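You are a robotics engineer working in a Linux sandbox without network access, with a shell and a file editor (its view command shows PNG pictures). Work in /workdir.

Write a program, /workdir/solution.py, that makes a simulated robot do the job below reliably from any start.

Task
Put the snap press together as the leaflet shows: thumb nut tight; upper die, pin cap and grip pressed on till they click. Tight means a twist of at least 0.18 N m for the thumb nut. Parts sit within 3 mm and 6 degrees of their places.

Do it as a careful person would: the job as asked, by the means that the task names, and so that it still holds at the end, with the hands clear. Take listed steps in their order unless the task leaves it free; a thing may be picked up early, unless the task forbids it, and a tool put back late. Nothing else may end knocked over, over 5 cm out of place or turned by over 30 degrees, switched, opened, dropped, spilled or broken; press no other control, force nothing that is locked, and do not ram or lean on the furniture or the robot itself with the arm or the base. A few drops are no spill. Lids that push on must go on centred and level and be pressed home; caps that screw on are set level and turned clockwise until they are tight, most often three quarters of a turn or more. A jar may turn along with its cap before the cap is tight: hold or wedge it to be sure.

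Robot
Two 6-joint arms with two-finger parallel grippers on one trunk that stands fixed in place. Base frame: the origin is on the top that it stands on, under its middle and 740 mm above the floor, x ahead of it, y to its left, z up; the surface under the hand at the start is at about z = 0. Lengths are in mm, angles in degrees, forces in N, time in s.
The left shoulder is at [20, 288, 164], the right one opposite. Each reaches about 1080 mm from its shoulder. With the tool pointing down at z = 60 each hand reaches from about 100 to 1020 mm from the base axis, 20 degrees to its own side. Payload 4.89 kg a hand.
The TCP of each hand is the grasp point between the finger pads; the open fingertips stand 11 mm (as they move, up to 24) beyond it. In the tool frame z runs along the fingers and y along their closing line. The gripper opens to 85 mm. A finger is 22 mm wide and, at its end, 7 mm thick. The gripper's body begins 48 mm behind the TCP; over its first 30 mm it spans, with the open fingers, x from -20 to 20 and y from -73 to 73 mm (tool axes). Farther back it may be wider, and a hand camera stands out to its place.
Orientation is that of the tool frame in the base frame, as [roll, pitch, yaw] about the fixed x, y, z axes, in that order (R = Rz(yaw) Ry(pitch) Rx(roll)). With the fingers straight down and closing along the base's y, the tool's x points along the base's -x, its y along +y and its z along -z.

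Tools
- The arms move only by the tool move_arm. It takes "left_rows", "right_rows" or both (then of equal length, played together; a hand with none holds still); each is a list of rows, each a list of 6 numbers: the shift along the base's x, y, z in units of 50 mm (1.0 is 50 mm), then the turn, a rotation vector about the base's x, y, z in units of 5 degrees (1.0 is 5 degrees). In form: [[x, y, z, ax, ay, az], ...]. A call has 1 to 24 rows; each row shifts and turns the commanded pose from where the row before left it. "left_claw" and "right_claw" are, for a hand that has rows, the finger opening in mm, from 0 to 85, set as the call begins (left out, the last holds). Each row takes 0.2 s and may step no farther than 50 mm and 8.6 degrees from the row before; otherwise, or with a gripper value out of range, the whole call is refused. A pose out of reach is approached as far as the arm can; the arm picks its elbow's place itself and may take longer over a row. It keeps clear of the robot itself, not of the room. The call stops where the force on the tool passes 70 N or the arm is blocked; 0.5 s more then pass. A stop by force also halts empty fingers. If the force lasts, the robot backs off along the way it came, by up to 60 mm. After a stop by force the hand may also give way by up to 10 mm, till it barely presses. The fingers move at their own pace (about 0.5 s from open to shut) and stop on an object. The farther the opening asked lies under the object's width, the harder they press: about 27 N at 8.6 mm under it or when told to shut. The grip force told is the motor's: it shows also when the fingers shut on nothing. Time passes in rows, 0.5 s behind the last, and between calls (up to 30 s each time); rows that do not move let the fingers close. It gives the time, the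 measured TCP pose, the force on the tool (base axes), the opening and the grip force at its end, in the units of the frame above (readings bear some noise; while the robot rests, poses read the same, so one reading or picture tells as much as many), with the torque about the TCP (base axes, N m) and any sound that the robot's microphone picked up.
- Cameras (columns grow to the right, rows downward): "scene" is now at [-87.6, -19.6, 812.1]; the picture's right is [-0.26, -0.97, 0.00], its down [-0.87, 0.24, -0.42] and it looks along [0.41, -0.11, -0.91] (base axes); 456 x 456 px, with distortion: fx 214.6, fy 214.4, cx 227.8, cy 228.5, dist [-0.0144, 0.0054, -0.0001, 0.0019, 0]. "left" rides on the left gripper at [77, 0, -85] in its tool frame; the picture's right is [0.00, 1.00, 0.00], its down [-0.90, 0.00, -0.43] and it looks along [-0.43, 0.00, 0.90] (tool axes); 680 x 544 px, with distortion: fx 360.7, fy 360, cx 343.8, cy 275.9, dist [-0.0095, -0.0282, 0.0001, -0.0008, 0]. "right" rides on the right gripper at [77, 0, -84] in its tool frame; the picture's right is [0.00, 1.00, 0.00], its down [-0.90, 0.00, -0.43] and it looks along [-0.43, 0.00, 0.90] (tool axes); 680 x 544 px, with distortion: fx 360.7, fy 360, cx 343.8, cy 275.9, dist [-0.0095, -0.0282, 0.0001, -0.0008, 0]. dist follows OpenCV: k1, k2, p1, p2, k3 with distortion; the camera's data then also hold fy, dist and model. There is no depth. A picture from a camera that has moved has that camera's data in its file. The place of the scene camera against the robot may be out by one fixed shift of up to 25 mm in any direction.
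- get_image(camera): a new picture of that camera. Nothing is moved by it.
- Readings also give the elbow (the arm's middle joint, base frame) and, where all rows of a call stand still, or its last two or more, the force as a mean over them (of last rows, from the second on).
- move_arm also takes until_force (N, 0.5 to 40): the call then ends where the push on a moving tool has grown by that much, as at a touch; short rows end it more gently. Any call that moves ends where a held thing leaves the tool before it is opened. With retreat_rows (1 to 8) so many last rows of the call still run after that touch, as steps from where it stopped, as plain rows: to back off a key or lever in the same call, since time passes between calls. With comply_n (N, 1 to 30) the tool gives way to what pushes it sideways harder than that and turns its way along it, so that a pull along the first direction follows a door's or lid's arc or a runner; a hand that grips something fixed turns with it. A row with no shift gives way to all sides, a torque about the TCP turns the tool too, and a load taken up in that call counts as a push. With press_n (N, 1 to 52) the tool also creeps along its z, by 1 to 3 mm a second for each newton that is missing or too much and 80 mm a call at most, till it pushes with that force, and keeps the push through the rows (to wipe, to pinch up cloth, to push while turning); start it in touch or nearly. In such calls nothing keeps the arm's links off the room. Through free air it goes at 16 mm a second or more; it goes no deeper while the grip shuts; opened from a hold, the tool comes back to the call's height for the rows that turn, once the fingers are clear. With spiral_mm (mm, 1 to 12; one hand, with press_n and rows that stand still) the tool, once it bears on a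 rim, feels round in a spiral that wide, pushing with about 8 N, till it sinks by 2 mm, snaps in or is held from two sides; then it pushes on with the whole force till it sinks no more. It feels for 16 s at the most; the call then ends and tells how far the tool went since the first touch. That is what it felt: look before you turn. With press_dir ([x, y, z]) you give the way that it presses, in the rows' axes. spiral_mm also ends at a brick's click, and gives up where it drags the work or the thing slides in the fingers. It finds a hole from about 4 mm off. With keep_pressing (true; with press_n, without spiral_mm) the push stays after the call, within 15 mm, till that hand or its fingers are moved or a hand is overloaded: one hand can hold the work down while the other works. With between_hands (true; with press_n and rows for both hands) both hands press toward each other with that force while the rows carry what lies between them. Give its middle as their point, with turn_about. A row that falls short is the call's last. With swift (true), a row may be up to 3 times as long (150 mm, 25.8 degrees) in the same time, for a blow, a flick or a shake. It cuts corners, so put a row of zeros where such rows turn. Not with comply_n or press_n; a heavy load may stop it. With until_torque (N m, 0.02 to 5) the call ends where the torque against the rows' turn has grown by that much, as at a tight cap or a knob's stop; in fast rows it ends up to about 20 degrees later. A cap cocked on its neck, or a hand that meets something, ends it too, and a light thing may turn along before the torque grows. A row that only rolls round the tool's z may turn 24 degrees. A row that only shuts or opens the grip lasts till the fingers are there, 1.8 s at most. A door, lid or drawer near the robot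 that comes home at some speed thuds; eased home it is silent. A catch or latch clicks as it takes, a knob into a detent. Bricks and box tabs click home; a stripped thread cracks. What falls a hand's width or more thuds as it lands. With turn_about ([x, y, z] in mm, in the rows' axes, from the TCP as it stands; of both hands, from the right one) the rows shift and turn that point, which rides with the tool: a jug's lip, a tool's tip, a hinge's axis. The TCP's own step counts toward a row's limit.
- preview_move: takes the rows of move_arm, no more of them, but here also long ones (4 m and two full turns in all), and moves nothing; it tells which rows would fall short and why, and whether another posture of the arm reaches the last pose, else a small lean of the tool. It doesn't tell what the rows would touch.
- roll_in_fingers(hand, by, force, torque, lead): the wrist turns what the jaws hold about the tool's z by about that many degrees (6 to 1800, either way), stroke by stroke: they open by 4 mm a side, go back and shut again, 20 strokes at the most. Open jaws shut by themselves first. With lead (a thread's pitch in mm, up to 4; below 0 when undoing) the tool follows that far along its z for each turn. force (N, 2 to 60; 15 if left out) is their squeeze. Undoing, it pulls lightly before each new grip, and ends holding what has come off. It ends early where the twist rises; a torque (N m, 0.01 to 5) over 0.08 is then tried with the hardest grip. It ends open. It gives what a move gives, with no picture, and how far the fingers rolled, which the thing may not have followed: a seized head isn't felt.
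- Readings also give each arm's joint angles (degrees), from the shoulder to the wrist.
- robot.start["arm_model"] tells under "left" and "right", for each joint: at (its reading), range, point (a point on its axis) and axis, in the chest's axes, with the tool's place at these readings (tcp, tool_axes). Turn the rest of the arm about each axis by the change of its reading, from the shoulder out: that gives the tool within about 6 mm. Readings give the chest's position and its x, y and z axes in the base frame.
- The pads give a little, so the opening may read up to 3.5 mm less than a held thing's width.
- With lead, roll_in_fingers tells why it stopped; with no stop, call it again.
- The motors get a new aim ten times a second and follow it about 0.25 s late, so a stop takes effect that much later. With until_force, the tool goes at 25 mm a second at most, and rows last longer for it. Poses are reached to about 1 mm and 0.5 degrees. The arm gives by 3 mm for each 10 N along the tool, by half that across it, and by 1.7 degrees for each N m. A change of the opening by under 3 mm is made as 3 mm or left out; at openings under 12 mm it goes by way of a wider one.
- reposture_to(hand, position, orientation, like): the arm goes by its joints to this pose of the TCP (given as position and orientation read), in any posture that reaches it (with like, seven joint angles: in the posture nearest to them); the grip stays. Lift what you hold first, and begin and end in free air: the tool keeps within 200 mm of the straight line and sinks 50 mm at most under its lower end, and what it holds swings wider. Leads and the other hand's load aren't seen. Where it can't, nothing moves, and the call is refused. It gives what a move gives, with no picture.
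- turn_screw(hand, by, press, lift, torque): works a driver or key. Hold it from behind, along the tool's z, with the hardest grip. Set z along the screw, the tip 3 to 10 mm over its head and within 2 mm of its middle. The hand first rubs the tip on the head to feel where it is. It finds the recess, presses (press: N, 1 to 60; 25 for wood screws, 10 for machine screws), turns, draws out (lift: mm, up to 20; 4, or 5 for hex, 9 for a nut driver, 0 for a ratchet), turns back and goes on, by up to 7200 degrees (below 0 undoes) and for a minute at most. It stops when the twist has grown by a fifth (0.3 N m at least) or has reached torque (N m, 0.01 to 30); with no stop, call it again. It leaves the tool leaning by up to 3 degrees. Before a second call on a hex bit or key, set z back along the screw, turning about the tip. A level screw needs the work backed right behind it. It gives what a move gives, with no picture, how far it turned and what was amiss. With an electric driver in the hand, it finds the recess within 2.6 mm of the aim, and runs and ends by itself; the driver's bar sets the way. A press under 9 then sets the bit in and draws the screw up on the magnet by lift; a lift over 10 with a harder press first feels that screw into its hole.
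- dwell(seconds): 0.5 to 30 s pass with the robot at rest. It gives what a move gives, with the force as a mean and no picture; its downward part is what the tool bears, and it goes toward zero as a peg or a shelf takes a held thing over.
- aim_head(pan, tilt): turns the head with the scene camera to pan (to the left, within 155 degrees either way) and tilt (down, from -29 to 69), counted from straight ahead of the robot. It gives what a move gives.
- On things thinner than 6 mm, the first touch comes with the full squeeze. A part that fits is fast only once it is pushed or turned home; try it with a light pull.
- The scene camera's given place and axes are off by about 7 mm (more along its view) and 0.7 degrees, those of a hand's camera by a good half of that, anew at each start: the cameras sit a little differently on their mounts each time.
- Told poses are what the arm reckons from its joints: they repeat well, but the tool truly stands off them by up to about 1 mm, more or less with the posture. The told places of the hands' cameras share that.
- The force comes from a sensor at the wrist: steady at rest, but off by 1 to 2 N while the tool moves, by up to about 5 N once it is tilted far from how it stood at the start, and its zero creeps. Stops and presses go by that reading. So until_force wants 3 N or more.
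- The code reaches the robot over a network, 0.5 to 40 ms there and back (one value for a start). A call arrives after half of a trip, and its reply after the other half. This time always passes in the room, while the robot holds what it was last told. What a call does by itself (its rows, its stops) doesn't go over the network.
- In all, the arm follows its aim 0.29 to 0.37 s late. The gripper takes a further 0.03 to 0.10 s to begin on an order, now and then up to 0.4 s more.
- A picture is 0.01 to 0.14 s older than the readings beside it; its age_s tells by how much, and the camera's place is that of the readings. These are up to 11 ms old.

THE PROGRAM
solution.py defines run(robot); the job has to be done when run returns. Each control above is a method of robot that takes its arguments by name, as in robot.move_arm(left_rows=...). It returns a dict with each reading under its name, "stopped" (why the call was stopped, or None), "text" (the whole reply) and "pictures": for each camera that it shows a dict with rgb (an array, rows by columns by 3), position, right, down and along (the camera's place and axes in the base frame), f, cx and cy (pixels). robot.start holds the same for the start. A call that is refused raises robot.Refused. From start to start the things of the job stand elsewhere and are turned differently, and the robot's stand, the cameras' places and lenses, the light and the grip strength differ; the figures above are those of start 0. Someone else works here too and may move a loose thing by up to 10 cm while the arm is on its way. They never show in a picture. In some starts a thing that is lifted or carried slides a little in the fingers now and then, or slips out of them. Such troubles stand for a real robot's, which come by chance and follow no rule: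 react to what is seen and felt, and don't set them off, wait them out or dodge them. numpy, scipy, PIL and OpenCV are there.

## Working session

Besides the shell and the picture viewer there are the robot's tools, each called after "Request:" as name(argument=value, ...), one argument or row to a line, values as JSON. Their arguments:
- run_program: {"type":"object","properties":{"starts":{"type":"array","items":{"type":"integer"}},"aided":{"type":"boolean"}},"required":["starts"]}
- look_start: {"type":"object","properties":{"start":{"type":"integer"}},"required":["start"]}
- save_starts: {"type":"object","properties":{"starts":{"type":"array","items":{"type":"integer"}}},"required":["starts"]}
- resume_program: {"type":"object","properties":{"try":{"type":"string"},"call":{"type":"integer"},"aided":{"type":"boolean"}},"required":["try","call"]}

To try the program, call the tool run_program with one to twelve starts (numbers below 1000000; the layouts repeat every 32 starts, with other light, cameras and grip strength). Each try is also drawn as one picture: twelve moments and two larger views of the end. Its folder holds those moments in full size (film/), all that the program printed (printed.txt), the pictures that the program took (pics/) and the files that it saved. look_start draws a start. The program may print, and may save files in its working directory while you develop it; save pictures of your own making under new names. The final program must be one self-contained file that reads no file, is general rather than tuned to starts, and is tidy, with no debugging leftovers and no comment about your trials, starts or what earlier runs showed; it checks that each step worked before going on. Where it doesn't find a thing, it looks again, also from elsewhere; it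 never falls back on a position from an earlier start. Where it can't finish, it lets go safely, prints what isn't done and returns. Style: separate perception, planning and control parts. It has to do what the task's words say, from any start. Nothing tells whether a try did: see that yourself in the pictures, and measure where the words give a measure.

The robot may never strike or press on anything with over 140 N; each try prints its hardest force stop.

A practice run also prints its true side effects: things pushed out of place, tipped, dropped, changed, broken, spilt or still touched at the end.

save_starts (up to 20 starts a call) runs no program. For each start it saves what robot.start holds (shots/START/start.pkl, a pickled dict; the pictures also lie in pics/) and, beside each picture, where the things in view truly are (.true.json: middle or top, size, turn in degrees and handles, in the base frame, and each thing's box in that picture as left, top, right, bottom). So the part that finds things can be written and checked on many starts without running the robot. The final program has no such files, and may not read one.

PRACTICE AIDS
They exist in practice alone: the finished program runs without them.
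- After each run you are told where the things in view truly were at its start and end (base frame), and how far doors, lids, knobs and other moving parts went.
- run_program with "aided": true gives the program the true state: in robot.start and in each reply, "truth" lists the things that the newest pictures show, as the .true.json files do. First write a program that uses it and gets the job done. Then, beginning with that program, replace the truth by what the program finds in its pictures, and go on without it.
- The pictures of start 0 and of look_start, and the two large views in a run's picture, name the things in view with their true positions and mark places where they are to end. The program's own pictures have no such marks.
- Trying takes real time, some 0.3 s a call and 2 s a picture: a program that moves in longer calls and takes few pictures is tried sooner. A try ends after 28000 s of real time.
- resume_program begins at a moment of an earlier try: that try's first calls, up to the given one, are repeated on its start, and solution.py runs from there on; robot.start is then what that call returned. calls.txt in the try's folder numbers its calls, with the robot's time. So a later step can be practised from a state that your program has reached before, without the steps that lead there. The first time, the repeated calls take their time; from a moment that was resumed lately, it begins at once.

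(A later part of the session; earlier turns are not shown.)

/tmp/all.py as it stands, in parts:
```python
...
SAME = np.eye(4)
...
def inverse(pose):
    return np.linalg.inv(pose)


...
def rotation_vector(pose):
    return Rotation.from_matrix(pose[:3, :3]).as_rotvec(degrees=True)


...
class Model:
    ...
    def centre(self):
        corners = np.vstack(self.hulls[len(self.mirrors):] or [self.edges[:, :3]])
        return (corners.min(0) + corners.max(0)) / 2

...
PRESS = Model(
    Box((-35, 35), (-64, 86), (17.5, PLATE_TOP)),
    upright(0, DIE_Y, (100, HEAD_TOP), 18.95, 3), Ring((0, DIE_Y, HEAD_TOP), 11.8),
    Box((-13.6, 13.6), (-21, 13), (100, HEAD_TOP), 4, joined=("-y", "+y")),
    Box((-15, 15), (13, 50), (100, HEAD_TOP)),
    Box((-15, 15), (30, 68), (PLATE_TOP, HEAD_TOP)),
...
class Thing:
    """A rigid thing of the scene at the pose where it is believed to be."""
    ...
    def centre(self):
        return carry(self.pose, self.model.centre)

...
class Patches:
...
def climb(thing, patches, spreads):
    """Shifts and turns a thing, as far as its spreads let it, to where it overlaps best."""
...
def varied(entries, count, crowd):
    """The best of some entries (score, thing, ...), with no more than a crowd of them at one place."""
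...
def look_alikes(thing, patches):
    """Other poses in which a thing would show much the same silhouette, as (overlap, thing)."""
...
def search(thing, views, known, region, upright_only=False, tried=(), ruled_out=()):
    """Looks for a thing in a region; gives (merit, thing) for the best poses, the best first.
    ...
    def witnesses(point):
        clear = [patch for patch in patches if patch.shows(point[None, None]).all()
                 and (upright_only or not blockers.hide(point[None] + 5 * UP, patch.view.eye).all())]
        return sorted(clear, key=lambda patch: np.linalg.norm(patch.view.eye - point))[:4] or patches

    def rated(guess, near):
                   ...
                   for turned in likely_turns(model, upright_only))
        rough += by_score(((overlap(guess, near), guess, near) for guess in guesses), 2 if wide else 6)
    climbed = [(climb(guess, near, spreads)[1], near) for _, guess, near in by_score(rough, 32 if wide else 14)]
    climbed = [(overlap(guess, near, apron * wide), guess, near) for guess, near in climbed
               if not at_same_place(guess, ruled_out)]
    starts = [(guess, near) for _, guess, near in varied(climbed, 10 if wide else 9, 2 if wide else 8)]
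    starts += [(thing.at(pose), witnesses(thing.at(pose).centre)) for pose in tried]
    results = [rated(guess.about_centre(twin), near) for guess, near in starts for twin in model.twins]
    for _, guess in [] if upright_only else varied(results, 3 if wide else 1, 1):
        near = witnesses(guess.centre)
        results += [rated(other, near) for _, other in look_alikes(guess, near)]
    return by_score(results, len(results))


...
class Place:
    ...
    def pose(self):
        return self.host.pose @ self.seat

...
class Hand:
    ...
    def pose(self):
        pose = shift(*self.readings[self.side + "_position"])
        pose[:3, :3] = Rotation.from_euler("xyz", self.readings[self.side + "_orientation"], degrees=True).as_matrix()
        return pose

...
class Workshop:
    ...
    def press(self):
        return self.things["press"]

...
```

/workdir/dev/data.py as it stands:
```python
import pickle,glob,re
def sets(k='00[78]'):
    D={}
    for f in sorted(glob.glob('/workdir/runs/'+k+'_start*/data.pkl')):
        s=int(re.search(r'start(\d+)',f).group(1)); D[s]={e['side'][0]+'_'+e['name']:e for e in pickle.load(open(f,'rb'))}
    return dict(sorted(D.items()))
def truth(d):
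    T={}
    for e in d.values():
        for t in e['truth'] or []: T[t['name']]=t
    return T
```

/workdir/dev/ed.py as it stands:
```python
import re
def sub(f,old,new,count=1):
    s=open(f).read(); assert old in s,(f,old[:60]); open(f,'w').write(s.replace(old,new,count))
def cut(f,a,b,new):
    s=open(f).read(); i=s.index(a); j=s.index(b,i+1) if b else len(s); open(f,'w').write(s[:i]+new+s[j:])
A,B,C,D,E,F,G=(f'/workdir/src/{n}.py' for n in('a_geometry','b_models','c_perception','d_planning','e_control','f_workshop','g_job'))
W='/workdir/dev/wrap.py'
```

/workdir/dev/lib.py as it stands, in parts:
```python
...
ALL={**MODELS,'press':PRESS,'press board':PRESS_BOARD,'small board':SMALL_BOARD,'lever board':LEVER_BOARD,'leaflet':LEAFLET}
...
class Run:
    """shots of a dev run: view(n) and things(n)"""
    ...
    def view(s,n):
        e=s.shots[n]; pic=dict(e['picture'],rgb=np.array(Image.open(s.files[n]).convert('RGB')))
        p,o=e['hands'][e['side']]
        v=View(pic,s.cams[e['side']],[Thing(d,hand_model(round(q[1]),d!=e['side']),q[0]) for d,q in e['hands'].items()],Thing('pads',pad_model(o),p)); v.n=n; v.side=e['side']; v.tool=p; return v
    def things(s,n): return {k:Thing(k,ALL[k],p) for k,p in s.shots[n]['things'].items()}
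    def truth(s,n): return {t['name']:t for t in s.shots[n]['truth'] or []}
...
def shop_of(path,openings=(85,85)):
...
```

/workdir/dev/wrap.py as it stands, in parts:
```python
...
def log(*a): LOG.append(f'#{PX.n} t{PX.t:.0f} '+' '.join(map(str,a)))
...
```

View /tmp/a.png

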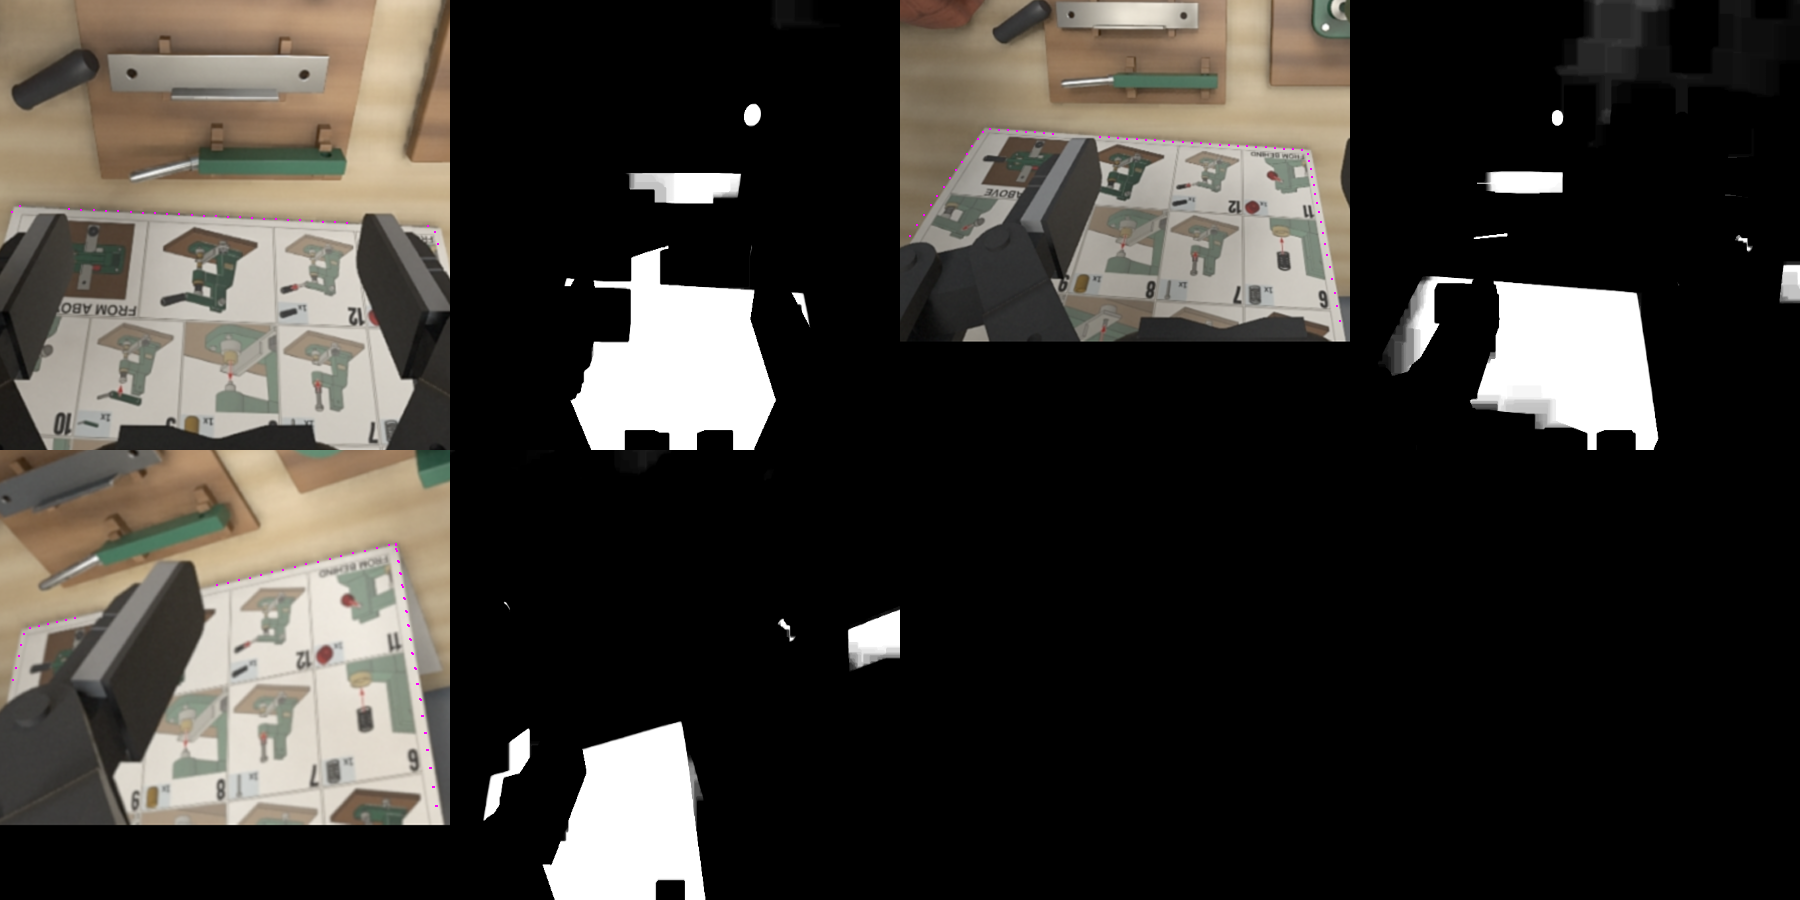

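```bash
cd /workdir && export OMP_NUM_THREADS=1; cat > /tmp/e8.py <<'EOF'
exec(open('/workdir/dev/ed.py').read())
sub(C,'''    for _, guess in [] if upright_only else varied(results, 3 if wide else 1, 1):
        near = witnesses(guess.centre)
        results += [rated(other, near) for _, other in look_alikes(guess, near)]
''','''    for _, guess in varied(results, 3 if wide else 1, 1):
        if upright_only:
            results = [rated(other, patches) for other in (climb(guess, patches, spreads)[1], guess)]
        else:
            near = witnesses(guess.centre)
            results += [rated(other, near) for _, other in look_alikes(guess, near)]
''')
EOF
python3 /tmp/e8.py; cat > /tmp/t94.py <<'EOF'
exec(open('/workdir/dev/lib.py').read())
for d in sorted(glob.glob('/workdir/runs/04[45]_*')):
    if not os.path.exists(d+'/shots.pkl'): continue
    R=Run(os.path.basename(d)); st=min(glob.glob(R.dir+'/state*.pkl'),key=lambda f:int(re.findall(r'state(\d+)',f)[0])); n0=int(re.findall(r'state(\d+)',st)[0])
    V=[R.view(n) for n in sorted(R.shots) if n<=n0]; job,shop=shop_of(st); y0=shop.press.pose[1,3]; T={}
    for n in sorted(R.shots):
        if n<=n0: T.update(R.truth(n))
    rs=search(Thing('press',PRESS,SAME),V[:2],[],((200,480),(-300,300),(PRESS.centre[2],)*2),True)
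    K=[shop.press,shop.things['press board']]; s=d[-12:]+f' press {rs[0][0]:.2f}{np.round((rs[0][1].centre-shop.press.centre)[:2])}'
    for name,tn,xs in (('leaflet','press leaflet',(450,650)),('small board','small parts board',(220,460)),('lever board','lever board',(220,460))):
        rs=search(Thing(name,ALL[name],SAME),V,K,(xs,(y0-420,y0+420),(ALL[name].centre[2],)*2),True); K.append(rs[0][1])
        old=shop.things.get(name); m=re.findall(r'search (\S+) '+name,open(d+'/log.txt').read())[0]
        s+=f' | {m} {rs[0][0]:.2f} {np.round((rs[0][1].centre-T[tn]["centre"])[:2],1)} {rotation_vector(rs[0][1].pose@inverse(old.pose))[2] if old else 0:.1f}'
    print(s,flush=True)
EOF
timeout 575 python3 /tmp/t94.py; tail -1 /tmp/t82.out
```

```text
044_start102 press 0.74[-0.  1.] | 0.66 0.61 [-22.7   1.7] 0.1 | 0.74 0.72 [-0.3  1. ] 0.0 | 0.62 0.62 [-0.8  0.8] -0.1
044_start103 press 0.71[0. 1.] | 0.64 0.65 [-21.8   0.9] 0.1 | 0.69 0.69 [0.2 0.9] 0.0 | 0.62 0.61 [0.7 0.7] -0.1
044_start107 press 0.74[1. 2.] | 0.70 0.65 [-23.2   0.6] 0.1 | 0.70 0.69 [0.6 1.5] 0.0 | 0.60 0.57 [0.1 2.7] -0.0
044_start108 press 0.68[-0. -1.] | 0.72 0.69 [-24.2   0.3] 0.1 | 0.75 0.71 [-0.  -0.7] -0.0 | 0.61 0.61 [-0.7 -1.4] -0.0
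044_start109 press 0.74[ 0. -0.] | 0.74 0.68 [-21.7   0.1] 0.0 | 0.68 0.69 [ 1.1 -0.2] -0.1 | 0.63 0.61 [ 1.  -1.6] -0.0
044_start114 press 0.73[-0.  0.] | 0.68 0.61 [-23.9  -0.2] -0.1 | 0.74 0.71 [-1.   0.4] 0.1 | 0.67 0.66 [-1.5 -0.5] -0.1
044_start117 press 0.73[-0. -0.] | 0.66 0.64 [-23.9  -0.3] 0.0 | 0.69 0.68 [-1.   0.6] -0.1 | 0.57 0.57 [-0.9  0.9] -0.3
044_start119 press 0.69[-0.  0.] | 0.78 0.65 [-24.2  -1.2] -0.5 | 0.72 0.68 [-0.6 -0.2] 0.0 | 0.58 0.58 [-1.8 -0.6] -0.2
044_start124 press 0.72[-1.  0.] | 0.69 0.63 [-23.    0.5] 0.2 | 0.73 0.70 [-1.   0.8] 0.0 | 0.61 0.60 [-1.2  0.2] -0.2
044_start127 press 0.66[ 1. -1.] | 0.70 0.63 [-21.3  -0.6] 0.3 | 0.65 0.64 [ 1.  -0.2] -0.0 | 0.58 0.59 [ 1.1 -2.1] 0.2
/044_start99 press 0.72[ 0. -0.] | 0.71 0.64 [-23.6   1.2] -0.1 | 0.72 0.70 [0.  0.6] 0.0 | 0.65 0.64 [-0.4  0.7] 0.0
045_start128 press 0.71[-0. -1.] | 0.65 0.64 [-25.   -1.8] -0.4 | 0.67 0.65 [-0.6 -1.2] 0.1 | 0.54 0.53 [-1.1 -2. ] 0.0
045_start130 press 0.70[-1. -1.] | 0.61 0.60 [-22.7   2.6] 0.5 | 0.74 0.69 [-0.5  0.3] 0.0 | 0.57 0.58 [-0.4 -0.4] -0.0
045_start131 press 0.67[1. 1.] | 0.66 0.61 [-22.6  -2.5] -0.2 | 0.69 0.66 [ 0.8 -0.6] 0.0 | 0.63 0.60 [-0.2 -2.6] -0.2
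045_start132 press 0.71[0. 0.] | 0.57 0.62 [-22.9   1.9] 0.0 | 0.74 0.69 [-1.1 -0.5] 0.0 | 0.58 0.61 [-1.1 -0.8] -0.1
045_start136 press 0.65[0. 0.] | 0.72 0.67 [-23.2   2.7] 0.2 | 0.70 0.68 [-1.  1.] 0.1 | 0.63 0.59 [-1.4  0.9] -0.1
045_start137 press 0.75[-1. -2.] | 0.67 0.68 [-25.9  -1. ] -0.0 | 0.70 0.68 [-1. -1.] -0.1 | 0.59 0.58 [-2.8 -1.9] -0.1
045_start138 press 0.68[-0. -2.] | 0.62 0.63 [-23.1  -2. ] -0.7 | 0.72 0.68 [0.1 0.8] -0.0 | 0.58 0.57 [ 0.2 -1.1] -0.0
045_start142 press 0.61[ 1. -1.] | 0.64 0.60 [-22.1   1.2] 0.6 | 0.67 0.64 [ 0.1 -0.1] -0.0 | 0.60 0.56 [-2.4 -1. ] -0.2
045_start145 press 0.76[0. 1.] | 0.68 0.65 [-22.9   2.3] -0.3 | 0.70 0.71 [0.2 0.9] 0.1 | 0.65 0.63 [0.4 1.6] -0.1
045_start157 press 0.75[1. 0.] | 0.72 0.67 [-21.3   0.5] 0.3 | 0.71 0.70 [ 1.1 -0.4] -0.0 | 0.59 0.58 [1.5 0.2] 0.0
045_start158 press 0.73[0. 1.] | 0.68 0.62 [-22.3   1.9] 0.2 | 0.73 0.71 [-0.9  1.8] 0.0 | 0.61 0.62 [1.3 2.3] 0.0
TOTAL 92 A first 91 A top3 91 B first 82 B top3 87 time 29.664434204930846 10.473624522271363
```

Request:
run_program(
  starts=[193,197,207,208,211,212,213,214,216,217],
  aided=true,
)

```text
start 193: the program ran to its end; ended at 1403 s after 819 calls; force stops 0; side effects: sh was pushed out of place; picture: runs/047_start193/film.png
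truly, at the start (base frame, mm): lower die middle [390.0, 180.0, 31.0], turned 90.0 degrees; edge guide middle [344.0, -309.0, 29.0], turned -1.0 degrees; guide bushing middle [222.0, 212.0, 19.0], turned -85.0 degrees; return spring middle [457.0, 231.0, 12.0], turned -81.0 degrees; ram middle [390.0, 270.0, 53.0], turned 90.0 degrees; press lever middle [420.0, -291.0, 40.0], turned -91.0 degrees; pivot pin middle [266.0, -233.0, 34.0], turned 89.0 degrees; thumb nut middle [373.0, 342.0, 8.0], turned 115.0 degrees; upper die middle [270.0, 180.0, 16.0], turned 90.0 degrees; pin cap middle [303.0, -248.0, 15.0], turned -22.0 degrees; lever grip middle [252.0, -447.0, 12.0], turned -123.0 degrees; press leaflet middle [617.0, -280.0, 133.0], turned -93.0 degrees; small neck band middle [500.0, 297.0, 2.0], its own corners [[465.0, 218.0, 1.0], [531.0, 217.0, 1.0], [534.0, 218.0, 2.0], [468.0, 218.0, 2.0]], 56% lying open; small parts board middle [330.0, 225.0, 15.0], turned -90.0 degrees; lever board middle [345.0, -304.0, 15.0], turned -91.0 degrees; grey cardigan middle [295.0, 509.0, 28.0], its own corners (two of the hem, then the upper outer ends) [[303.0, 583.0, 3.0], [365.0, 430.0, 3.0], [294.0, 454.0, 5.0], [238.0, 511.0, 2.0]], the middle of its top edge [353.0, 536.0, 2.0], 16% lying open
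truly, at the end (base frame, mm): lower die middle [329.0, -55.0, 44.0], turned 50.0 degrees; edge guide middle [324.0, -15.0, 41.0], turned -90.0 degrees; guide bushing middle [330.0, -56.0, 121.0], turned -116.0 degrees; ram middle [329.0, -55.0, 125.0], turned 100.0 degrees; press lever middle [330.0, -62.0, 192.0], turned -89.0 degrees; pivot pin middle [327.0, 9.0, 180.0], turned 90.0 degrees; thumb nut middle [259.0, -16.0, 42.0], turned -159.0 degrees; pin cap middle [352.0, 9.0, 180.0], turned 90.0 degrees; lever grip middle [331.0, -138.0, 199.0], turned -56.0 degrees; press leaflet middle [617.0, -280.0, 133.0], turned -93.0 degrees; small neck band middle [500.0, 297.0, 2.0], its own corners [[465.0, 218.0, 1.0], [531.0, 217.0, 1.0], [534.0, 218.0, 2.0], [468.0, 218.0, 3.0]], 56% lying open; grey cardigan middle [295.0, 509.0, 28.0], its own corners (two of the hem, then the upper outer ends) [[303.0, 583.0, 3.0], [365.0, 430.0, 3.0], [294.0, 454.0, 5.0], [238.0, 511.0, 2.0]], the middle of its top edge [353.0, 536.0, 2.0], 16% lying open; orange shorts middle [328.0, -306.0, 22.0], its own corners (two of the hem, then the upper outer ends) [[269.0, -102.0, 23.0], [317.0, -519.0, 11.0], [330.0, -472.0, 6.0], [409.0, -303.0, 9.0]], the middle of its top edge [411.0, -371.0, 10.0], 55% lying open; lever board middle [345.0, -304.0, 15.0], turned -91.0 degrees

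start 197: the program ran to its end; ended at 1367 s after 811 calls; force stops 0; side effects: none; picture: runs/047_start197/film.png
truly, at the start (base frame, mm): lower die middle [388.0, 224.0, 31.0], turned 93.0 degrees; edge guide middle [357.0, -256.0, 29.0], turned 2.0 degrees; guide bushing middle [257.0, 258.0, 27.0], turned 147.0 degrees; return spring middle [301.0, 205.0, 21.0], turned 13.0 degrees; ram middle [383.0, 314.0, 53.0], turned 93.0 degrees; press lever middle [431.0, -233.0, 40.0], turned -88.0 degrees; pivot pin middle [275.0, -183.0, 34.0], turned 92.0 degrees; upper die middle [268.0, 218.0, 16.0], turned 93.0 degrees; pin cap middle [313.0, -258.0, 15.0], turned 156.0 degrees; lever grip middle [316.0, -399.0, 12.0], turned 115.0 degrees; small neck band middle [500.0, 347.0, 2.0], its own corners [[465.0, 268.0, 1.0], [531.0, 267.0, 1.0], [534.0, 268.0, 2.0], [468.0, 268.0, 3.0]], 56% lying open; press leaflet middle [585.0, -240.0, 133.0], turned -90.0 degrees; press frame middle [330.0, 30.0, 98.0], turned -90.0 degrees; small parts board middle [325.0, 266.0, 15.0], turned -87.0 degrees; lever board middle [357.0, -251.0, 15.0], turned -88.0 degrees; grey cardigan middle [295.0, 559.0, 28.0], its own corners (two of the hem, then the upper outer ends) [[303.0, 633.0, 3.0], [365.0, 480.0, 3.0], [294.0, 504.0, 5.0], [238.0, 561.0, 2.0]], the middle of its top edge [353.0, 586.0, 2.0], 16% lying open
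truly, at the end (base frame, mm): lower die middle [328.0, -5.0, 44.0], turned 62.0 degrees; edge guide middle [324.0, 35.0, 41.0], turned -90.0 degrees; guide bushing middle [329.0, -5.0, 121.0], turned 124.0 degrees; return spring middle [329.0, -5.0, 147.0], turned -11.0 degrees; ram middle [329.0, -5.0, 125.0], turned 89.0 degrees; press lever middle [328.0, -10.0, 192.0], turned -90.0 degrees; pivot pin middle [326.0, 60.0, 180.0], turned 90.0 degrees; thumb nut middle [259.0, 36.0, 42.0], turned -110.0 degrees; upper die middle [329.0, -4.0, 78.0], turned 113.0 degrees; pin cap middle [351.0, 60.0, 180.0], turned -90.0 degrees; lever grip middle [328.0, -86.0, 199.0], turned -142.0 degrees; press leaflet middle [585.0, -240.0, 133.0], turned -90.0 degrees; small neck band middle [500.0, 347.0, 2.0], its own corners [[465.0, 268.0, 1.0], [531.0, 267.0, 1.0], [534.0, 268.0, 2.0], [468.0, 268.0, 3.0]], 56% lying open; orange shorts middle [275.0, -495.0, 42.0], its own corners (two of the hem, then the upper outer ends) [[227.0, -467.0, 1.0], [261.0, -551.0, 1.0], [313.0, -519.0, 4.0], [312.0, -470.0, 1.0]], the middle of its top edge [349.0, -475.0, 2.0], 19% lying open; grey cardigan middle [295.0, 559.0, 28.0], its own corners (two of the hem, then the upper outer ends) [[303.0, 633.0, 3.0], [365.0, 480.0, 3.0], [294.0, 504.0, 5.0], [238.0, 561.0, 2.0]], the middle of its top edge [353.0, 586.0, 2.0], 16% lying open; lever board middle [357.0, -251.0, 15.0], turned -88.0 degrees

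start 207: the program ran to its end; ended at 1831 s after 1019 calls; force stops 0; side effects: none; picture: runs/047_start207/film.png
truly, at the start (base frame, mm): lower die middle [390.0, 230.0, 31.0], turned 90.0 degrees; edge guide middle [340.0, -250.0, 29.0], turned 0.0 degrees; guide bushing middle [215.0, 323.0, 19.0], turned 28.0 degrees; return spring middle [356.0, 226.0, 21.0], turned -106.0 degrees; ram middle [390.0, 320.0, 53.0], turned 90.0 degrees; press lever middle [415.0, -230.0, 40.0], turned -90.0 degrees; pivot pin middle [260.0, -175.0, 34.0], turned 90.0 degrees; pin cap middle [281.0, -322.0, 15.0], turned 179.0 degrees; lever grip middle [292.0, -375.0, 17.0], turned -20.0 degrees; press leaflet middle [588.0, -126.0, 133.0], turned -89.0 degrees; small neck band middle [500.0, 347.0, 2.0], its own corners [[465.0, 268.0, 1.0], [531.0, 267.0, 1.0], [534.0, 268.0, 2.0], [468.0, 268.0, 3.0]], 56% lying open; press frame middle [330.0, 30.0, 98.0], turned -90.0 degrees; lever board middle [340.0, -245.0, 15.0], turned -90.0 degrees; small parts board middle [330.0, 275.0, 15.0], turned -90.0 degrees; grey cardigan middle [295.0, 559.0, 28.0], its own corners (two of the hem, then the upper outer ends) [[303.0, 633.0, 3.0], [365.0, 480.0, 3.0], [294.0, 504.0, 5.0], [238.0, 561.0, 2.0]], the middle of its top edge [353.0, 586.0, 2.0], 16% lying open
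truly, at the end (base frame, mm): lower die middle [329.0, -5.0, 44.0], turned 100.0 degrees; edge guide middle [324.0, 35.0, 41.0], turned -90.0 degrees; guide bushing middle [329.0, -4.0, 121.0], turned 21.0 degrees; return spring middle [329.0, -4.0, 147.0], turned -147.0 degrees; press lever middle [329.0, -10.0, 192.0], turned -90.0 degrees; pivot pin middle [327.0, 61.0, 180.0], turned 90.0 degrees; thumb nut middle [259.0, 35.0, 42.0], turned 113.0 degrees; pin cap middle [352.0, 61.0, 180.0], turned -90.0 degrees; lever grip middle [329.0, -86.0, 199.0], turned 98.0 degrees; small neck band middle [500.0, 347.0, 2.0], its own corners [[465.0, 268.0, 1.0], [531.0, 267.0, 1.0], [534.0, 268.0, 2.0], [468.0, 268.0, 3.0]], 56% lying open; press leaflet middle [588.0, -126.0, 133.0], turned -89.0 degrees; orange shorts middle [275.0, -495.0, 42.0], its own corners (two of the hem, then the upper outer ends) [[227.0, -467.0, 1.0], [261.0, -551.0, 1.0], [313.0, -519.0, 4.0], [312.0, -470.0, 1.0]], the middle of its top edge [349.0, -475.0, 2.0], 19% lying open; grey cardigan middle [295.0, 559.0, 28.0], its own corners (two of the hem, then the upper outer ends) [[303.0, 633.0, 3.0], [365.0, 480.0, 3.0], [294.0, 504.0, 5.0], [238.0, 561.0, 2.0]], the middle of its top edge [353.0, 586.0, 2.0], 16% lying open

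start 208: the program ran to its end; ended at 1823 s after 1039 calls; force stops 0; side effects: none; picture: runs/047_start208/film.png
truly, at the start (base frame, mm): lower die middle [404.0, 230.0, 31.0], turned 89.0 degrees; edge guide middle [334.0, -244.0, 29.0], turned 3.0 degrees; return spring middle [377.0, 160.0, 10.0], turned -9.0 degrees; ram middle [405.0, 320.0, 53.0], turned 89.0 degrees; press lever middle [408.0, -220.0, 40.0], turned -87.0 degrees; pivot pin middle [250.0, -174.0, 34.0], turned 93.0 degrees; thumb nut middle [305.0, 343.0, 16.0], turned -50.0 degrees; pin cap middle [289.0, -276.0, 15.0], turned -1.0 degrees; lever grip middle [281.0, -400.0, 12.0], turned 64.0 degrees; press leaflet middle [599.0, -176.0, 133.0], turned -89.0 degrees; press frame middle [330.0, 30.0, 98.0], turned -90.0 degrees; small neck band middle [500.0, 347.0, 2.0], its own corners [[465.0, 268.0, 1.0], [531.0, 267.0, 1.0], [534.0, 268.0, 2.0], [468.0, 268.0, 3.0]], 56% lying open
truly, at the end (base frame, mm): lower die middle [328.0, -4.0, 44.0], turned 100.0 degrees; edge guide middle [324.0, 36.0, 41.0], turned -90.0 degrees; guide bushing middle [328.0, -5.0, 121.0], turned 68.0 degrees; return spring middle [328.0, -5.0, 147.0], turned 22.0 degrees; ram middle [328.0, -4.0, 125.0], turned 38.0 degrees; press lever middle [329.0, -8.0, 192.0], turned -90.0 degrees; pivot pin middle [327.0, 62.0, 180.0], turned 90.0 degrees; thumb nut middle [259.0, 36.0, 42.0], turned 146.0 degrees; pin cap middle [352.0, 61.0, 180.0], turned 90.0 degrees; lever grip middle [329.0, -83.0, 199.0], turned -14.0 degrees; press leaflet middle [599.0, -176.0, 133.0], turned -89.0 degrees; small neck band middle [500.0, 347.0, 2.0], its own corners [[465.0, 268.0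, 1.0], [531.0, 267.0, 1.0], [534.0, 268.0, 2.0], [468.0, 268.0, 3.0]], 56% lying open; orange shorts middle [275.0, -495.0, 41.0], its own corners (two of the hem, then the upper outer ends) [[227.0, -467.0, 1.0], [261.0, -551.0, 1.0], [313.0, -519.0, 4.0], [312.0, -470.0, 1.0]], the middle of its top edge [349.0, -475.0, 2.0], 19% lying open; grey cardigan middle [295.0, 559.0, 28.0], its own corners (two of the hem, then the upper outer ends) [[303.0, 633.0, 3.0], [365.0, 480.0, 3.0], [294.0, 504.0, 5.0], [238.0, 561.0, 2.0]], the middle of its top edge [353.0, 586.0, 2.0], 16% lying open

start 211: the program ran to its end; ended at 2021 s after 1112 calls; force stops 0; side effects: none; picture: runs/047_start211/film.png
truly, at the start (base frame, mm): lower die middle [390.0, 230.0, 31.0], turned 90.0 degrees; edge guide middle [345.0, -262.0, 29.0], turned -5.0 degrees; guide bushing middle [217.0, 366.0, 19.0], turned -149.0 degrees; return spring middle [415.0, 158.0, 10.0], turned -1.0 degrees; ram middle [390.0, 320.0, 53.0], turned 90.0 degrees; press lever middle [421.0, -248.0, 40.0], turned -95.0 degrees; pivot pin middle [272.0, -180.0, 34.0], turned 85.0 degrees; thumb nut middle [288.0, 378.0, 8.0], turned 51.0 degrees; upper die middle [270.0, 230.0, 16.0], turned 90.0 degrees; pin cap middle [286.0, -327.0, 15.0], turned -88.0 degrees; lever grip middle [319.0, -390.0, 16.0], turned -33.0 degrees; press leaflet middle [601.0, -199.0, 133.0], turned -94.0 degrees; small neck band middle [500.0, 347.0, 2.0], its own corners [[465.0, 268.0, 1.0], [531.0, 267.0, 1.0], [534.0, 268.0, 2.0], [468.0, 268.0, 3.0]], 56% lying open; small parts board middle [330.0, 275.0, 15.0], turned -90.0 degrees; press frame middle [330.0, 30.0, 98.0], turned -90.0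 degrees; lever board middle [345.0, -257.0, 15.0], turned -95.0 degrees
truly, at the end (base frame, mm): lower die middle [330.0, -6.0, 44.0], turned 58.0 degrees; edge guide middle [324.0, 35.0, 41.0], turned -89.0 degrees; guide bushing middle [330.0, -6.0, 121.0], turned -126.0 degrees; return spring middle [330.0, -6.0, 147.0], turned 40.0 degrees; ram middle [331.0, -6.0, 125.0], turned 49.0 degrees; press lever middle [329.0, -9.0, 192.0], turned -90.0 degrees; pivot pin middle [328.0, 60.0, 180.0], turned -90.0 degrees; thumb nut middle [259.0, 34.0, 42.0], turned -54.0 degrees; upper die middle [331.0, -6.0, 78.0], turned -167.0 degrees; pin cap middle [352.0, 61.0, 180.0], turned 90.0 degrees; lever grip middle [328.0, -85.0, 199.0], turned -174.0 degrees; press leaflet middle [601.0, -199.0, 133.0], turned -94.0 degrees; small neck band middle [500.0, 347.0, 2.0], its own corners [[465.0, 268.0, 1.0], [531.0, 267.0, 1.0], [534.0, 268.0, 2.0], [468.0, 268.0, 3.0]], 56% lying open; orange shorts middle [275.0, -495.0, 42.0], its own corners (two of the hem, then the upper outer ends) [[227.0, -467.0, 1.0], [261.0, -551.0, 1.0], [313.0, -519.0, 4.0], [312.0, -470.0, 1.0]], the middle of its top edge [349.0, -475.0, 2.0], 19% lying open; grey cardigan middle [295.0, 559.0, 28.0], its own corners (two of the hem, then the upper outer ends) [[303.0, 633.0, 3.0], [365.0, 480.0, 3.0], [294.0, 504.0, 5.0], [238.0, 561.0, 2.0]], the middle of its top edge [353.0, 586.0, 2.0], 16% lying open; lever board middle [345.0, -256.0, 15.0], turned -95.0 degrees

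start 212: the program ran to its end; ended at 1565 s after 891 calls; force stops 0; side effects: none; picture: runs/047_start212/film.png
truly, at the start (base frame, mm): lower die middle [393.0, 233.0, 31.0], turned 93.0 degrees; edge guide middle [326.0, -228.0, 29.0], turned 175.0 degrees; guide bushing middle [323.0, 288.0, 27.0], turned 157.0 degrees; return spring middle [421.0, 281.0, 21.0], turned -5.0 degrees; ram middle [388.0, 323.0, 53.0], turned 93.0 degrees; press lever middle [415.0, -230.0, 40.0], turned -90.0 degrees; pivot pin middle [260.0, -175.0, 34.0], turned 90.0 degrees; thumb nut middle [237.0, 306.0, 16.0], turned 161.0 degrees; pin cap middle [253.0, -214.0, 15.0], turned -7.0 degrees; lever grip middle [354.0, -405.0, 12.0], turned 104.0 degrees; press leaflet middle [580.0, -161.0, 133.0], turned -87.0 degrees; small neck band middle [500.0, 347.0, 2.0], its own corners [[465.0, 268.0, 1.0], [531.0, 267.0, 1.0], [534.0, 268.0, 2.0], [468.0, 268.0, 3.0]], 56% lying open; lever board middle [340.0, -245.0, 15.0], turned -90.0 degrees; press frame middle [330.0, 30.0, 98.0], turned -90.0 degrees; grey cardigan middle [295.0, 559.0, 28.0], its own corners (two of the hem, then the upper outer ends) [[303.0, 633.0, 3.0], [365.0, 480.0, 3.0], [294.0, 504.0, 5.0], [238.0, 561.0, 2.0]], the middle of its top edge [353.0, 586.0, 2.0], 16% lying open
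truly, at the end (base frame, mm): lower die middle [329.0, -5.0, 44.0], turned 60.0 degrees; edge guide middle [323.0, 36.0, 41.0], turned -90.0 degrees; guide bushing middle [328.0, -5.0, 121.0], turned 117.0 degrees; return spring middle [328.0, -5.0, 147.0], turned -92.0 degrees; press lever middle [328.0, -8.0, 192.0], turned -90.0 degrees; pivot pin middle [327.0, 61.0, 180.0], turned 90.0 degrees; thumb nut middle [258.0, 35.0, 42.0], turned 27.0 degrees; pin cap middle [352.0, 61.0, 180.0], turned 90.0 degrees; lever grip middle [328.0, -84.0, 199.0], turned -94.0 degrees; press leaflet middle [580.0, -161.0, 133.0], turned -87.0 degrees; small neck band middle [500.0, 347.0, 2.0], its own corners [[465.0, 268.0, 1.0], [531.0, 267.0, 1.0], [534.0, 268.0, 2.0], [468.0, 268.0, 3.0]], 56% lying open; orange shorts middle [275.0, -495.0, 42.0], its own corners (two of the hem, then the upper outer ends) [[227.0, -467.0, 1.0], [261.0, -551.0, 1.0], [313.0, -519.0, 4.0], [312.0, -470.0, 1.0]], the middle of its top edge [349.0, -475.0, 2.0], 19% lying open; grey cardigan middle [295.0, 559.0, 28.0], its own corners (two of the hem, then the upper outer ends) [[303.0, 633.0, 3.0], [365.0, 480.0, 3.0], [294.0, 504.0, 5.0], [238.0, 561.0, 2.0]], the middle of its top edge [353.0, 586.0, 2.0], 16% lying open

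start 213: the program ran to its end; ended at 1599 s after 899 calls; force stops 0; side effects: none; picture: runs/047_start213/film.png
truly, at the start (base frame, mm): lower die middle [395.0, 80.0, 31.0], turned 90.0 degrees; edge guide middle [340.0, -390.0, 29.0], turned 7.0 degrees; guide bushing middle [228.0, 237.0, 19.0], turned 157.0 degrees; return spring middle [431.0, 230.0, 10.0], turned -26.0 degrees; ram middle [395.0, 170.0, 53.0], turned 90.0 degrees; press lever middle [412.0, -360.0, 40.0], turned -83.0 degrees; pivot pin middle [251.0, -325.0, 34.0], turned 97.0 degrees; thumb nut middle [301.0, 215.0, 12.0], turned -180.0 degrees; upper die middle [275.0, 79.0, 16.0], turned 90.0 degrees; pin cap middle [300.0, -400.0, 15.0], turned 8.0 degrees; lever grip middle [311.0, -510.0, 17.0], turned -167.0 degrees; press leaflet middle [598.0, -362.0, 133.0], turned -88.0 degrees; lever board middle [339.0, -385.0, 15.0], turned -83.0 degrees; small neck band middle [500.0, 198.0, 2.0], its own corners [[465.0, 118.0, 1.0], [531.0, 118.0, 1.0], [534.0, 119.0, 2.0], [468.0, 118.0, 3.0]], 56% lying open; small parts board middle [335.0, 124.0, 15.0], turned -90.0 degrees; press frame middle [330.0, -120.0, 98.0], turned -90.0 degrees
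truly, at the end (base frame, mm): lower die middle [329.0, -155.0, 44.0], turned 63.0 degrees; edge guide middle [324.0, -115.0, 41.0], turned -90.0 degrees; guide bushing middle [329.0, -155.0, 121.0], turned 78.0 degrees; return spring middle [328.0, -155.0, 147.0], turned 64.0 degrees; ram middle [329.0, -155.0, 125.0], turned 62.0 degrees; press lever middle [330.0, -158.0, 192.0], turned -89.0 degrees; pivot pin middle [327.0, -89.0, 180.0], turned 90.0 degrees; thumb nut middle [259.0, -115.0, 42.0], turned -22.0 degrees; upper die middle [329.0, -155.0, 78.0], turned 58.0 degrees; pin cap middle [352.0, -89.0, 180.0], turned 91.0 degrees; lever grip middle [332.0, -234.0, 199.0], turned 26.0 degrees; press leaflet middle [598.0, -362.0, 133.0], turned -88.0 degrees; small neck band middle [500.0, 198.0, 2.0], its own corners [[465.0, 118.0, 1.0], [531.0, 118.0, 1.0], [534.0, 119.0, 2.0], [468.0, 118.0, 3.0]], 56% lying open; orange shorts middle [275.0, -645.0, 42.0], its own corners (two of the hem, then the upper outer ends) [[227.0, -617.0, 1.0], [262.0, -701.0, 1.0], [313.0, -669.0, 4.0], [312.0, -619.0, 1.0]], the middle of its top edge [349.0, -625.0, 2.0], 19% lying open; grey cardigan middle [295.0, 409.0, 28.0], its own corners (two of the hem, then the upper outer ends) [[303.0, 483.0, 3.0], [365.0, 330.0, 3.0], [294.0, 354.0, 5.0], [238.0, 411.0, 2.0]], the middle of its top edge [352.0, 436.0, 2.0], 16% lying open

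start 214: the program ran to its end; ended at 1700 s after 973 calls; force stops 0; side effects: none; picture: runs/047_start214/film.png
truly, at the start (base frame, mm): lower die middle [405.0, 216.0, 31.0], turned 85.0 degrees; edge guide middle [340.0, -250.0, 29.0], turned 0.0 degrees; guide bushing middle [289.0, 308.0, 27.0], turned 100.0 degrees; return spring middle [415.0, 156.0, 10.0], turned 2.0 degrees; ram middle [413.0, 306.0, 53.0], turned 85.0 degrees; press lever middle [415.0, -230.0, 40.0], turned -90.0 degrees; pivot pin middle [260.0, -175.0, 34.0], turned 90.0 degrees; thumb nut middle [287.0, 391.0, 8.0], turned 118.0 degrees; upper die middle [285.0, 226.0, 16.0], turned 85.0 degrees; pin cap middle [362.0, -369.0, 7.0], turned -51.0 degrees; lever grip middle [284.0, -337.0, 20.0], turned 93.0 degrees; press leaflet middle [587.0, -178.0, 133.0], turned -91.0 degrees; press frame middle [330.0, 30.0, 98.0], turned -90.0 degrees; small neck band middle [500.0, 347.0, 2.0], its own corners [[465.0, 268.0, 1.0], [531.0, 267.0, 1.0], [534.0, 268.0, 2.0], [468.0, 268.0, 3.0]], 56% lying open; lever board middle [340.0, -245.0, 15.0], turned -90.0 degrees; grey cardigan middle [295.0, 559.0, 28.0], its own corners (two of the hem, then the upper outer ends) [[303.0, 633.0, 3.0], [365.0, 480.0, 3.0], [294.0, 504.0, 5.0], [238.0, 561.0, 2.0]], the middle of its top edge [353.0, 586.0, 2.0], 16% lying open
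truly, at the end (base frame, mm): lower die middle [329.0, -5.0, 44.0], turned 105.0 degrees; edge guide middle [323.0, 36.0, 41.0], turned -90.0 degrees; guide bushing middle [329.0, -5.0, 121.0], turned 50.0 degrees; return spring middle [330.0, -5.0, 147.0], turned -127.0 degrees; ram middle [330.0, -5.0, 125.0], turned 49.0 degrees; press lever middle [328.0, -8.0, 192.0], turned -90.0 degrees; pivot pin middle [327.0, 61.0, 180.0], turned 90.0 degrees; thumb nut middle [258.0, 35.0, 42.0], turned -39.0 degrees; upper die middle [330.0, -4.0, 78.0], turned 78.0 degrees; pin cap middle [352.0, 61.0, 180.0], turned 90.0 degrees; lever grip middle [329.0, -84.0, 199.0], turned 37.0 degrees; press leaflet middle [587.0, -178.0, 133.0], turned -91.0 degrees; small neck band middle [500.0, 347.0, 2.0], its own corners [[465.0, 268.0, 1.0], [531.0, 267.0, 1.0], [534.0, 268.0, 2.0], [468.0, 268.0, 3.0]], 56% lying open; orange shorts middle [275.0, -495.0, 42.0], its own corners (two of the hem, then the upper outer ends) [[227.0, -467.0, 1.0], [261.0, -551.0, 1.0], [313.0, -519.0, 4.0], [312.0, -470.0, 1.0]], the middle of its top edge [349.0, -475.0, 2.0], 19% lying open; grey cardigan middle [295.0, 559.0, 28.0], its own corners (two of the hem, then the upper outer ends) [[303.0, 633.0, 3.0], [365.0, 480.0, 3.0], [294.0, 504.0, 5.0], [238.0, 561.0, 2.0]], the middle of its top edge [353.0, 586.0, 2.0], 16% lying open

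start 216: the program ran to its end; ended at 1388 s after 811 calls; force stops 0; side effects: none; picture: runs/047_start216/film.png
truly, at the start (base frame, mm): lower die middle [387.0, 128.0, 31.0], turned 92.0 degrees; edge guide middle [352.0, -339.0, 29.0], turned 176.0 degrees; guide bushing middle [235.0, 284.0, 19.0], turned -23.0 degrees; return spring middle [351.0, 93.0, 21.0], turned -20.0 degrees; ram middle [385.0, 218.0, 53.0], turned 92.0 degrees; press lever middle [419.0, -340.0, 40.0], turned -90.0 degrees; pivot pin middle [264.0, -285.0, 34.0], turned 90.0 degrees; thumb nut middle [365.0, 290.0, 8.0], turned -1.0 degrees; upper die middle [267.0, 125.0, 16.0], turned 92.0 degrees; pin cap middle [286.0, -379.0, 15.0], turned -143.0 degrees; lever grip middle [364.0, -524.0, 12.0], turned 106.0 degrees; press leaflet middle [594.0, -304.0, 133.0], turned -95.0 degrees; small neck band middle [500.0, 247.0, 2.0], its own corners [[465.0, 168.0, 1.0], [531.0, 167.0, 1.0], [534.0, 168.0, 2.0], [468.0, 168.0, 3.0]], 56% lying open; small parts board middle [326.0, 172.0, 15.0], turned -88.0 degrees; lever board middle [344.0, -355.0, 15.0], turned -90.0 degrees; grey cardigan middle [295.0, 459.0, 28.0], its own corners (two of the hem, then the upper outer ends) [[303.0, 533.0, 3.0], [365.0, 380.0, 3.0], [294.0, 404.0, 5.0], [238.0, 461.0, 2.0]], the middle of its top edge [353.0, 486.0, 2.0], 16% lying open
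truly, at the end (base frame, mm): lower die middle [328.0, -105.0, 44.0], turned 49.0 degrees; edge guide middle [323.0, -65.0, 41.0], turned -90.0 degrees; guide bushing middle [329.0, -105.0, 121.0], turned -45.0 degrees; return spring middle [329.0, -105.0, 147.0], turned -71.0 degrees; ram middle [329.0, -105.0, 125.0], turned 73.0 degrees; press lever middle [328.0, -109.0, 192.0], turned -90.0 degrees; pivot pin middle [326.0, -40.0, 180.0], turned 90.0 degrees; thumb nut middle [258.0, -65.0, 42.0], turned 168.0 degrees; pin cap middle [351.0, -39.0, 180.0], turned 90.0 degrees; lever grip middle [328.0, -185.0, 199.0], turned 160.0 degrees; press leaflet middle [594.0, -304.0, 133.0], turned -95.0 degrees; small neck band middle [500.0, 247.0, 2.0], its own corners [[465.0, 168.0, 1.0], [531.0, 167.0, 1.0], [534.0, 168.0, 2.0], [468.0, 168.0, 3.0]], 56% lying open; orange shorts middle [275.0, -595.0, 42.0], its own corners (two of the hem, then the upper outer ends) [[227.0, -567.0, 1.0], [261.0, -651.0, 1.0], [313.0, -619.0, 4.0], [312.0, -570.0, 1.0]], the middle of its top edge [349.0, -575.0, 2.0], 19% lying open; grey cardigan middle [295.0, 459.0, 28.0], its own corners (two of the hem, then the upper outer ends) [[303.0, 533.0, 3.0], [365.0, 380.0, 3.0], [294.0, 404.0, 5.0], [238.0, 461.0, 2.0]], the middle of its top edge [353.0, 486.0, 2.0], 16% lying open

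start 217: the program ran to its end; ended at 937 s after 450 calls; force stops 0; side effects: none; picture: runs/047_start217/film.png
truly, at the start (base frame, mm): lower die middle [390.0, 230.0, 31.0], turned 90.0 degrees; edge guide middle [340.0, -250.0, 29.0], turned 0.0 degrees; guide bushing middle [227.0, 382.0, 19.0], turned 92.0 degrees; return spring middle [345.0, 174.0, 13.0], turned 175.0 degrees; ram middle [390.0, 320.0, 53.0], turned 90.0 degrees; press lever middle [415.0, -230.0, 40.0], turned -90.0 degrees; pivot pin middle [260.0, -175.0, 34.0], turned 90.0 degrees; thumb nut middle [328.0, 400.0, 8.0], turned 121.0 degrees; upper die middle [270.0, 230.0, 16.0], turned 90.0 degrees; pin cap middle [351.0, -369.0, 7.0], turned 83.0 degrees; lever grip middle [275.0, -348.0, 19.0], turned 141.0 degrees; press leaflet middle [585.0, -246.0, 133.0], turned -89.0 degrees; small neck band middle [500.0, 347.0, 2.0], its own corners [[465.0, 268.0, 1.0], [531.0, 267.0, 1.0], [534.0, 268.0, 2.0], [468.0, 268.0, 3.0]], 56% lying open; grey cardigan middle [295.0, 559.0, 28.0], its own corners (two of the hem, then the upper outer ends) [[303.0, 633.0, 3.0], [365.0, 480.0, 3.0], [294.0, 504.0, 5.0], [238.0, 561.0, 2.0]], the middle of its top edge [353.0, 586.0, 2.0], 16% lying open; press frame middle [330.0, 30.0, 98.0], turned -90.0 degrees; stand foot middle [460.0, -20.0, 781.0], turned -90.0 degrees
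truly, at the end (base frame, mm): lower die middle [390.0, 230.0, 31.0], turned 90.0 degrees; edge guide middle [303.0, 283.0, 19.0], turned 0.0 degrees; guide bushing middle [227.0, 382.0, 19.0], turned 92.0 degrees; return spring middle [345.0, 174.0, 13.0], turned 175.0 degrees; ram middle [390.0, 320.0, 53.0], turned 90.0 degrees; press lever middle [415.0, -230.0, 40.0], turned -90.0 degrees; pivot pin middle [260.0, -175.0, 34.0], turned 90.0 degrees; thumb nut middle [328.0, 400.0, 8.0], turned 121.0 degrees; upper die middle [270.0, 230.0, 16.0], turned 90.0 degrees; pin cap middle [349.0, -395.0, 7.0], turned 91.0 degrees; lever grip middle [275.0, -348.0, 19.0], turned 141.0 degrees; small parts board middle [330.0, 275.0, 15.0], turned -90.0 degrees; press frame middle [331.0, 30.0, 98.0], turned -89.0 degrees; small neck band middle [500.0, 347.0, 2.0], its own corners [[465.0, 268.0, 1.0], [531.0, 267.0, 1.0], [534.0, 268.0, 2.0], [468.0, 268.0, 3.0]], 56% lying open; grey cardigan middle [295.0, 559.0, 28.0], its own corners (two of the hem, then the upper outer ends) [[303.0, 633.0, 3.0], [365.0, 480.0, 3.0], [294.0, 504.0, 5.0], [238.0, 561.0, 2.0]], the middle of its top edge [353.0, 586.0, 2.0], 16% lying open; press leaflet middle [585.0, -246.0, 133.0], turned -89.0 degrees
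Trouble('the edge guide has been moved')
```

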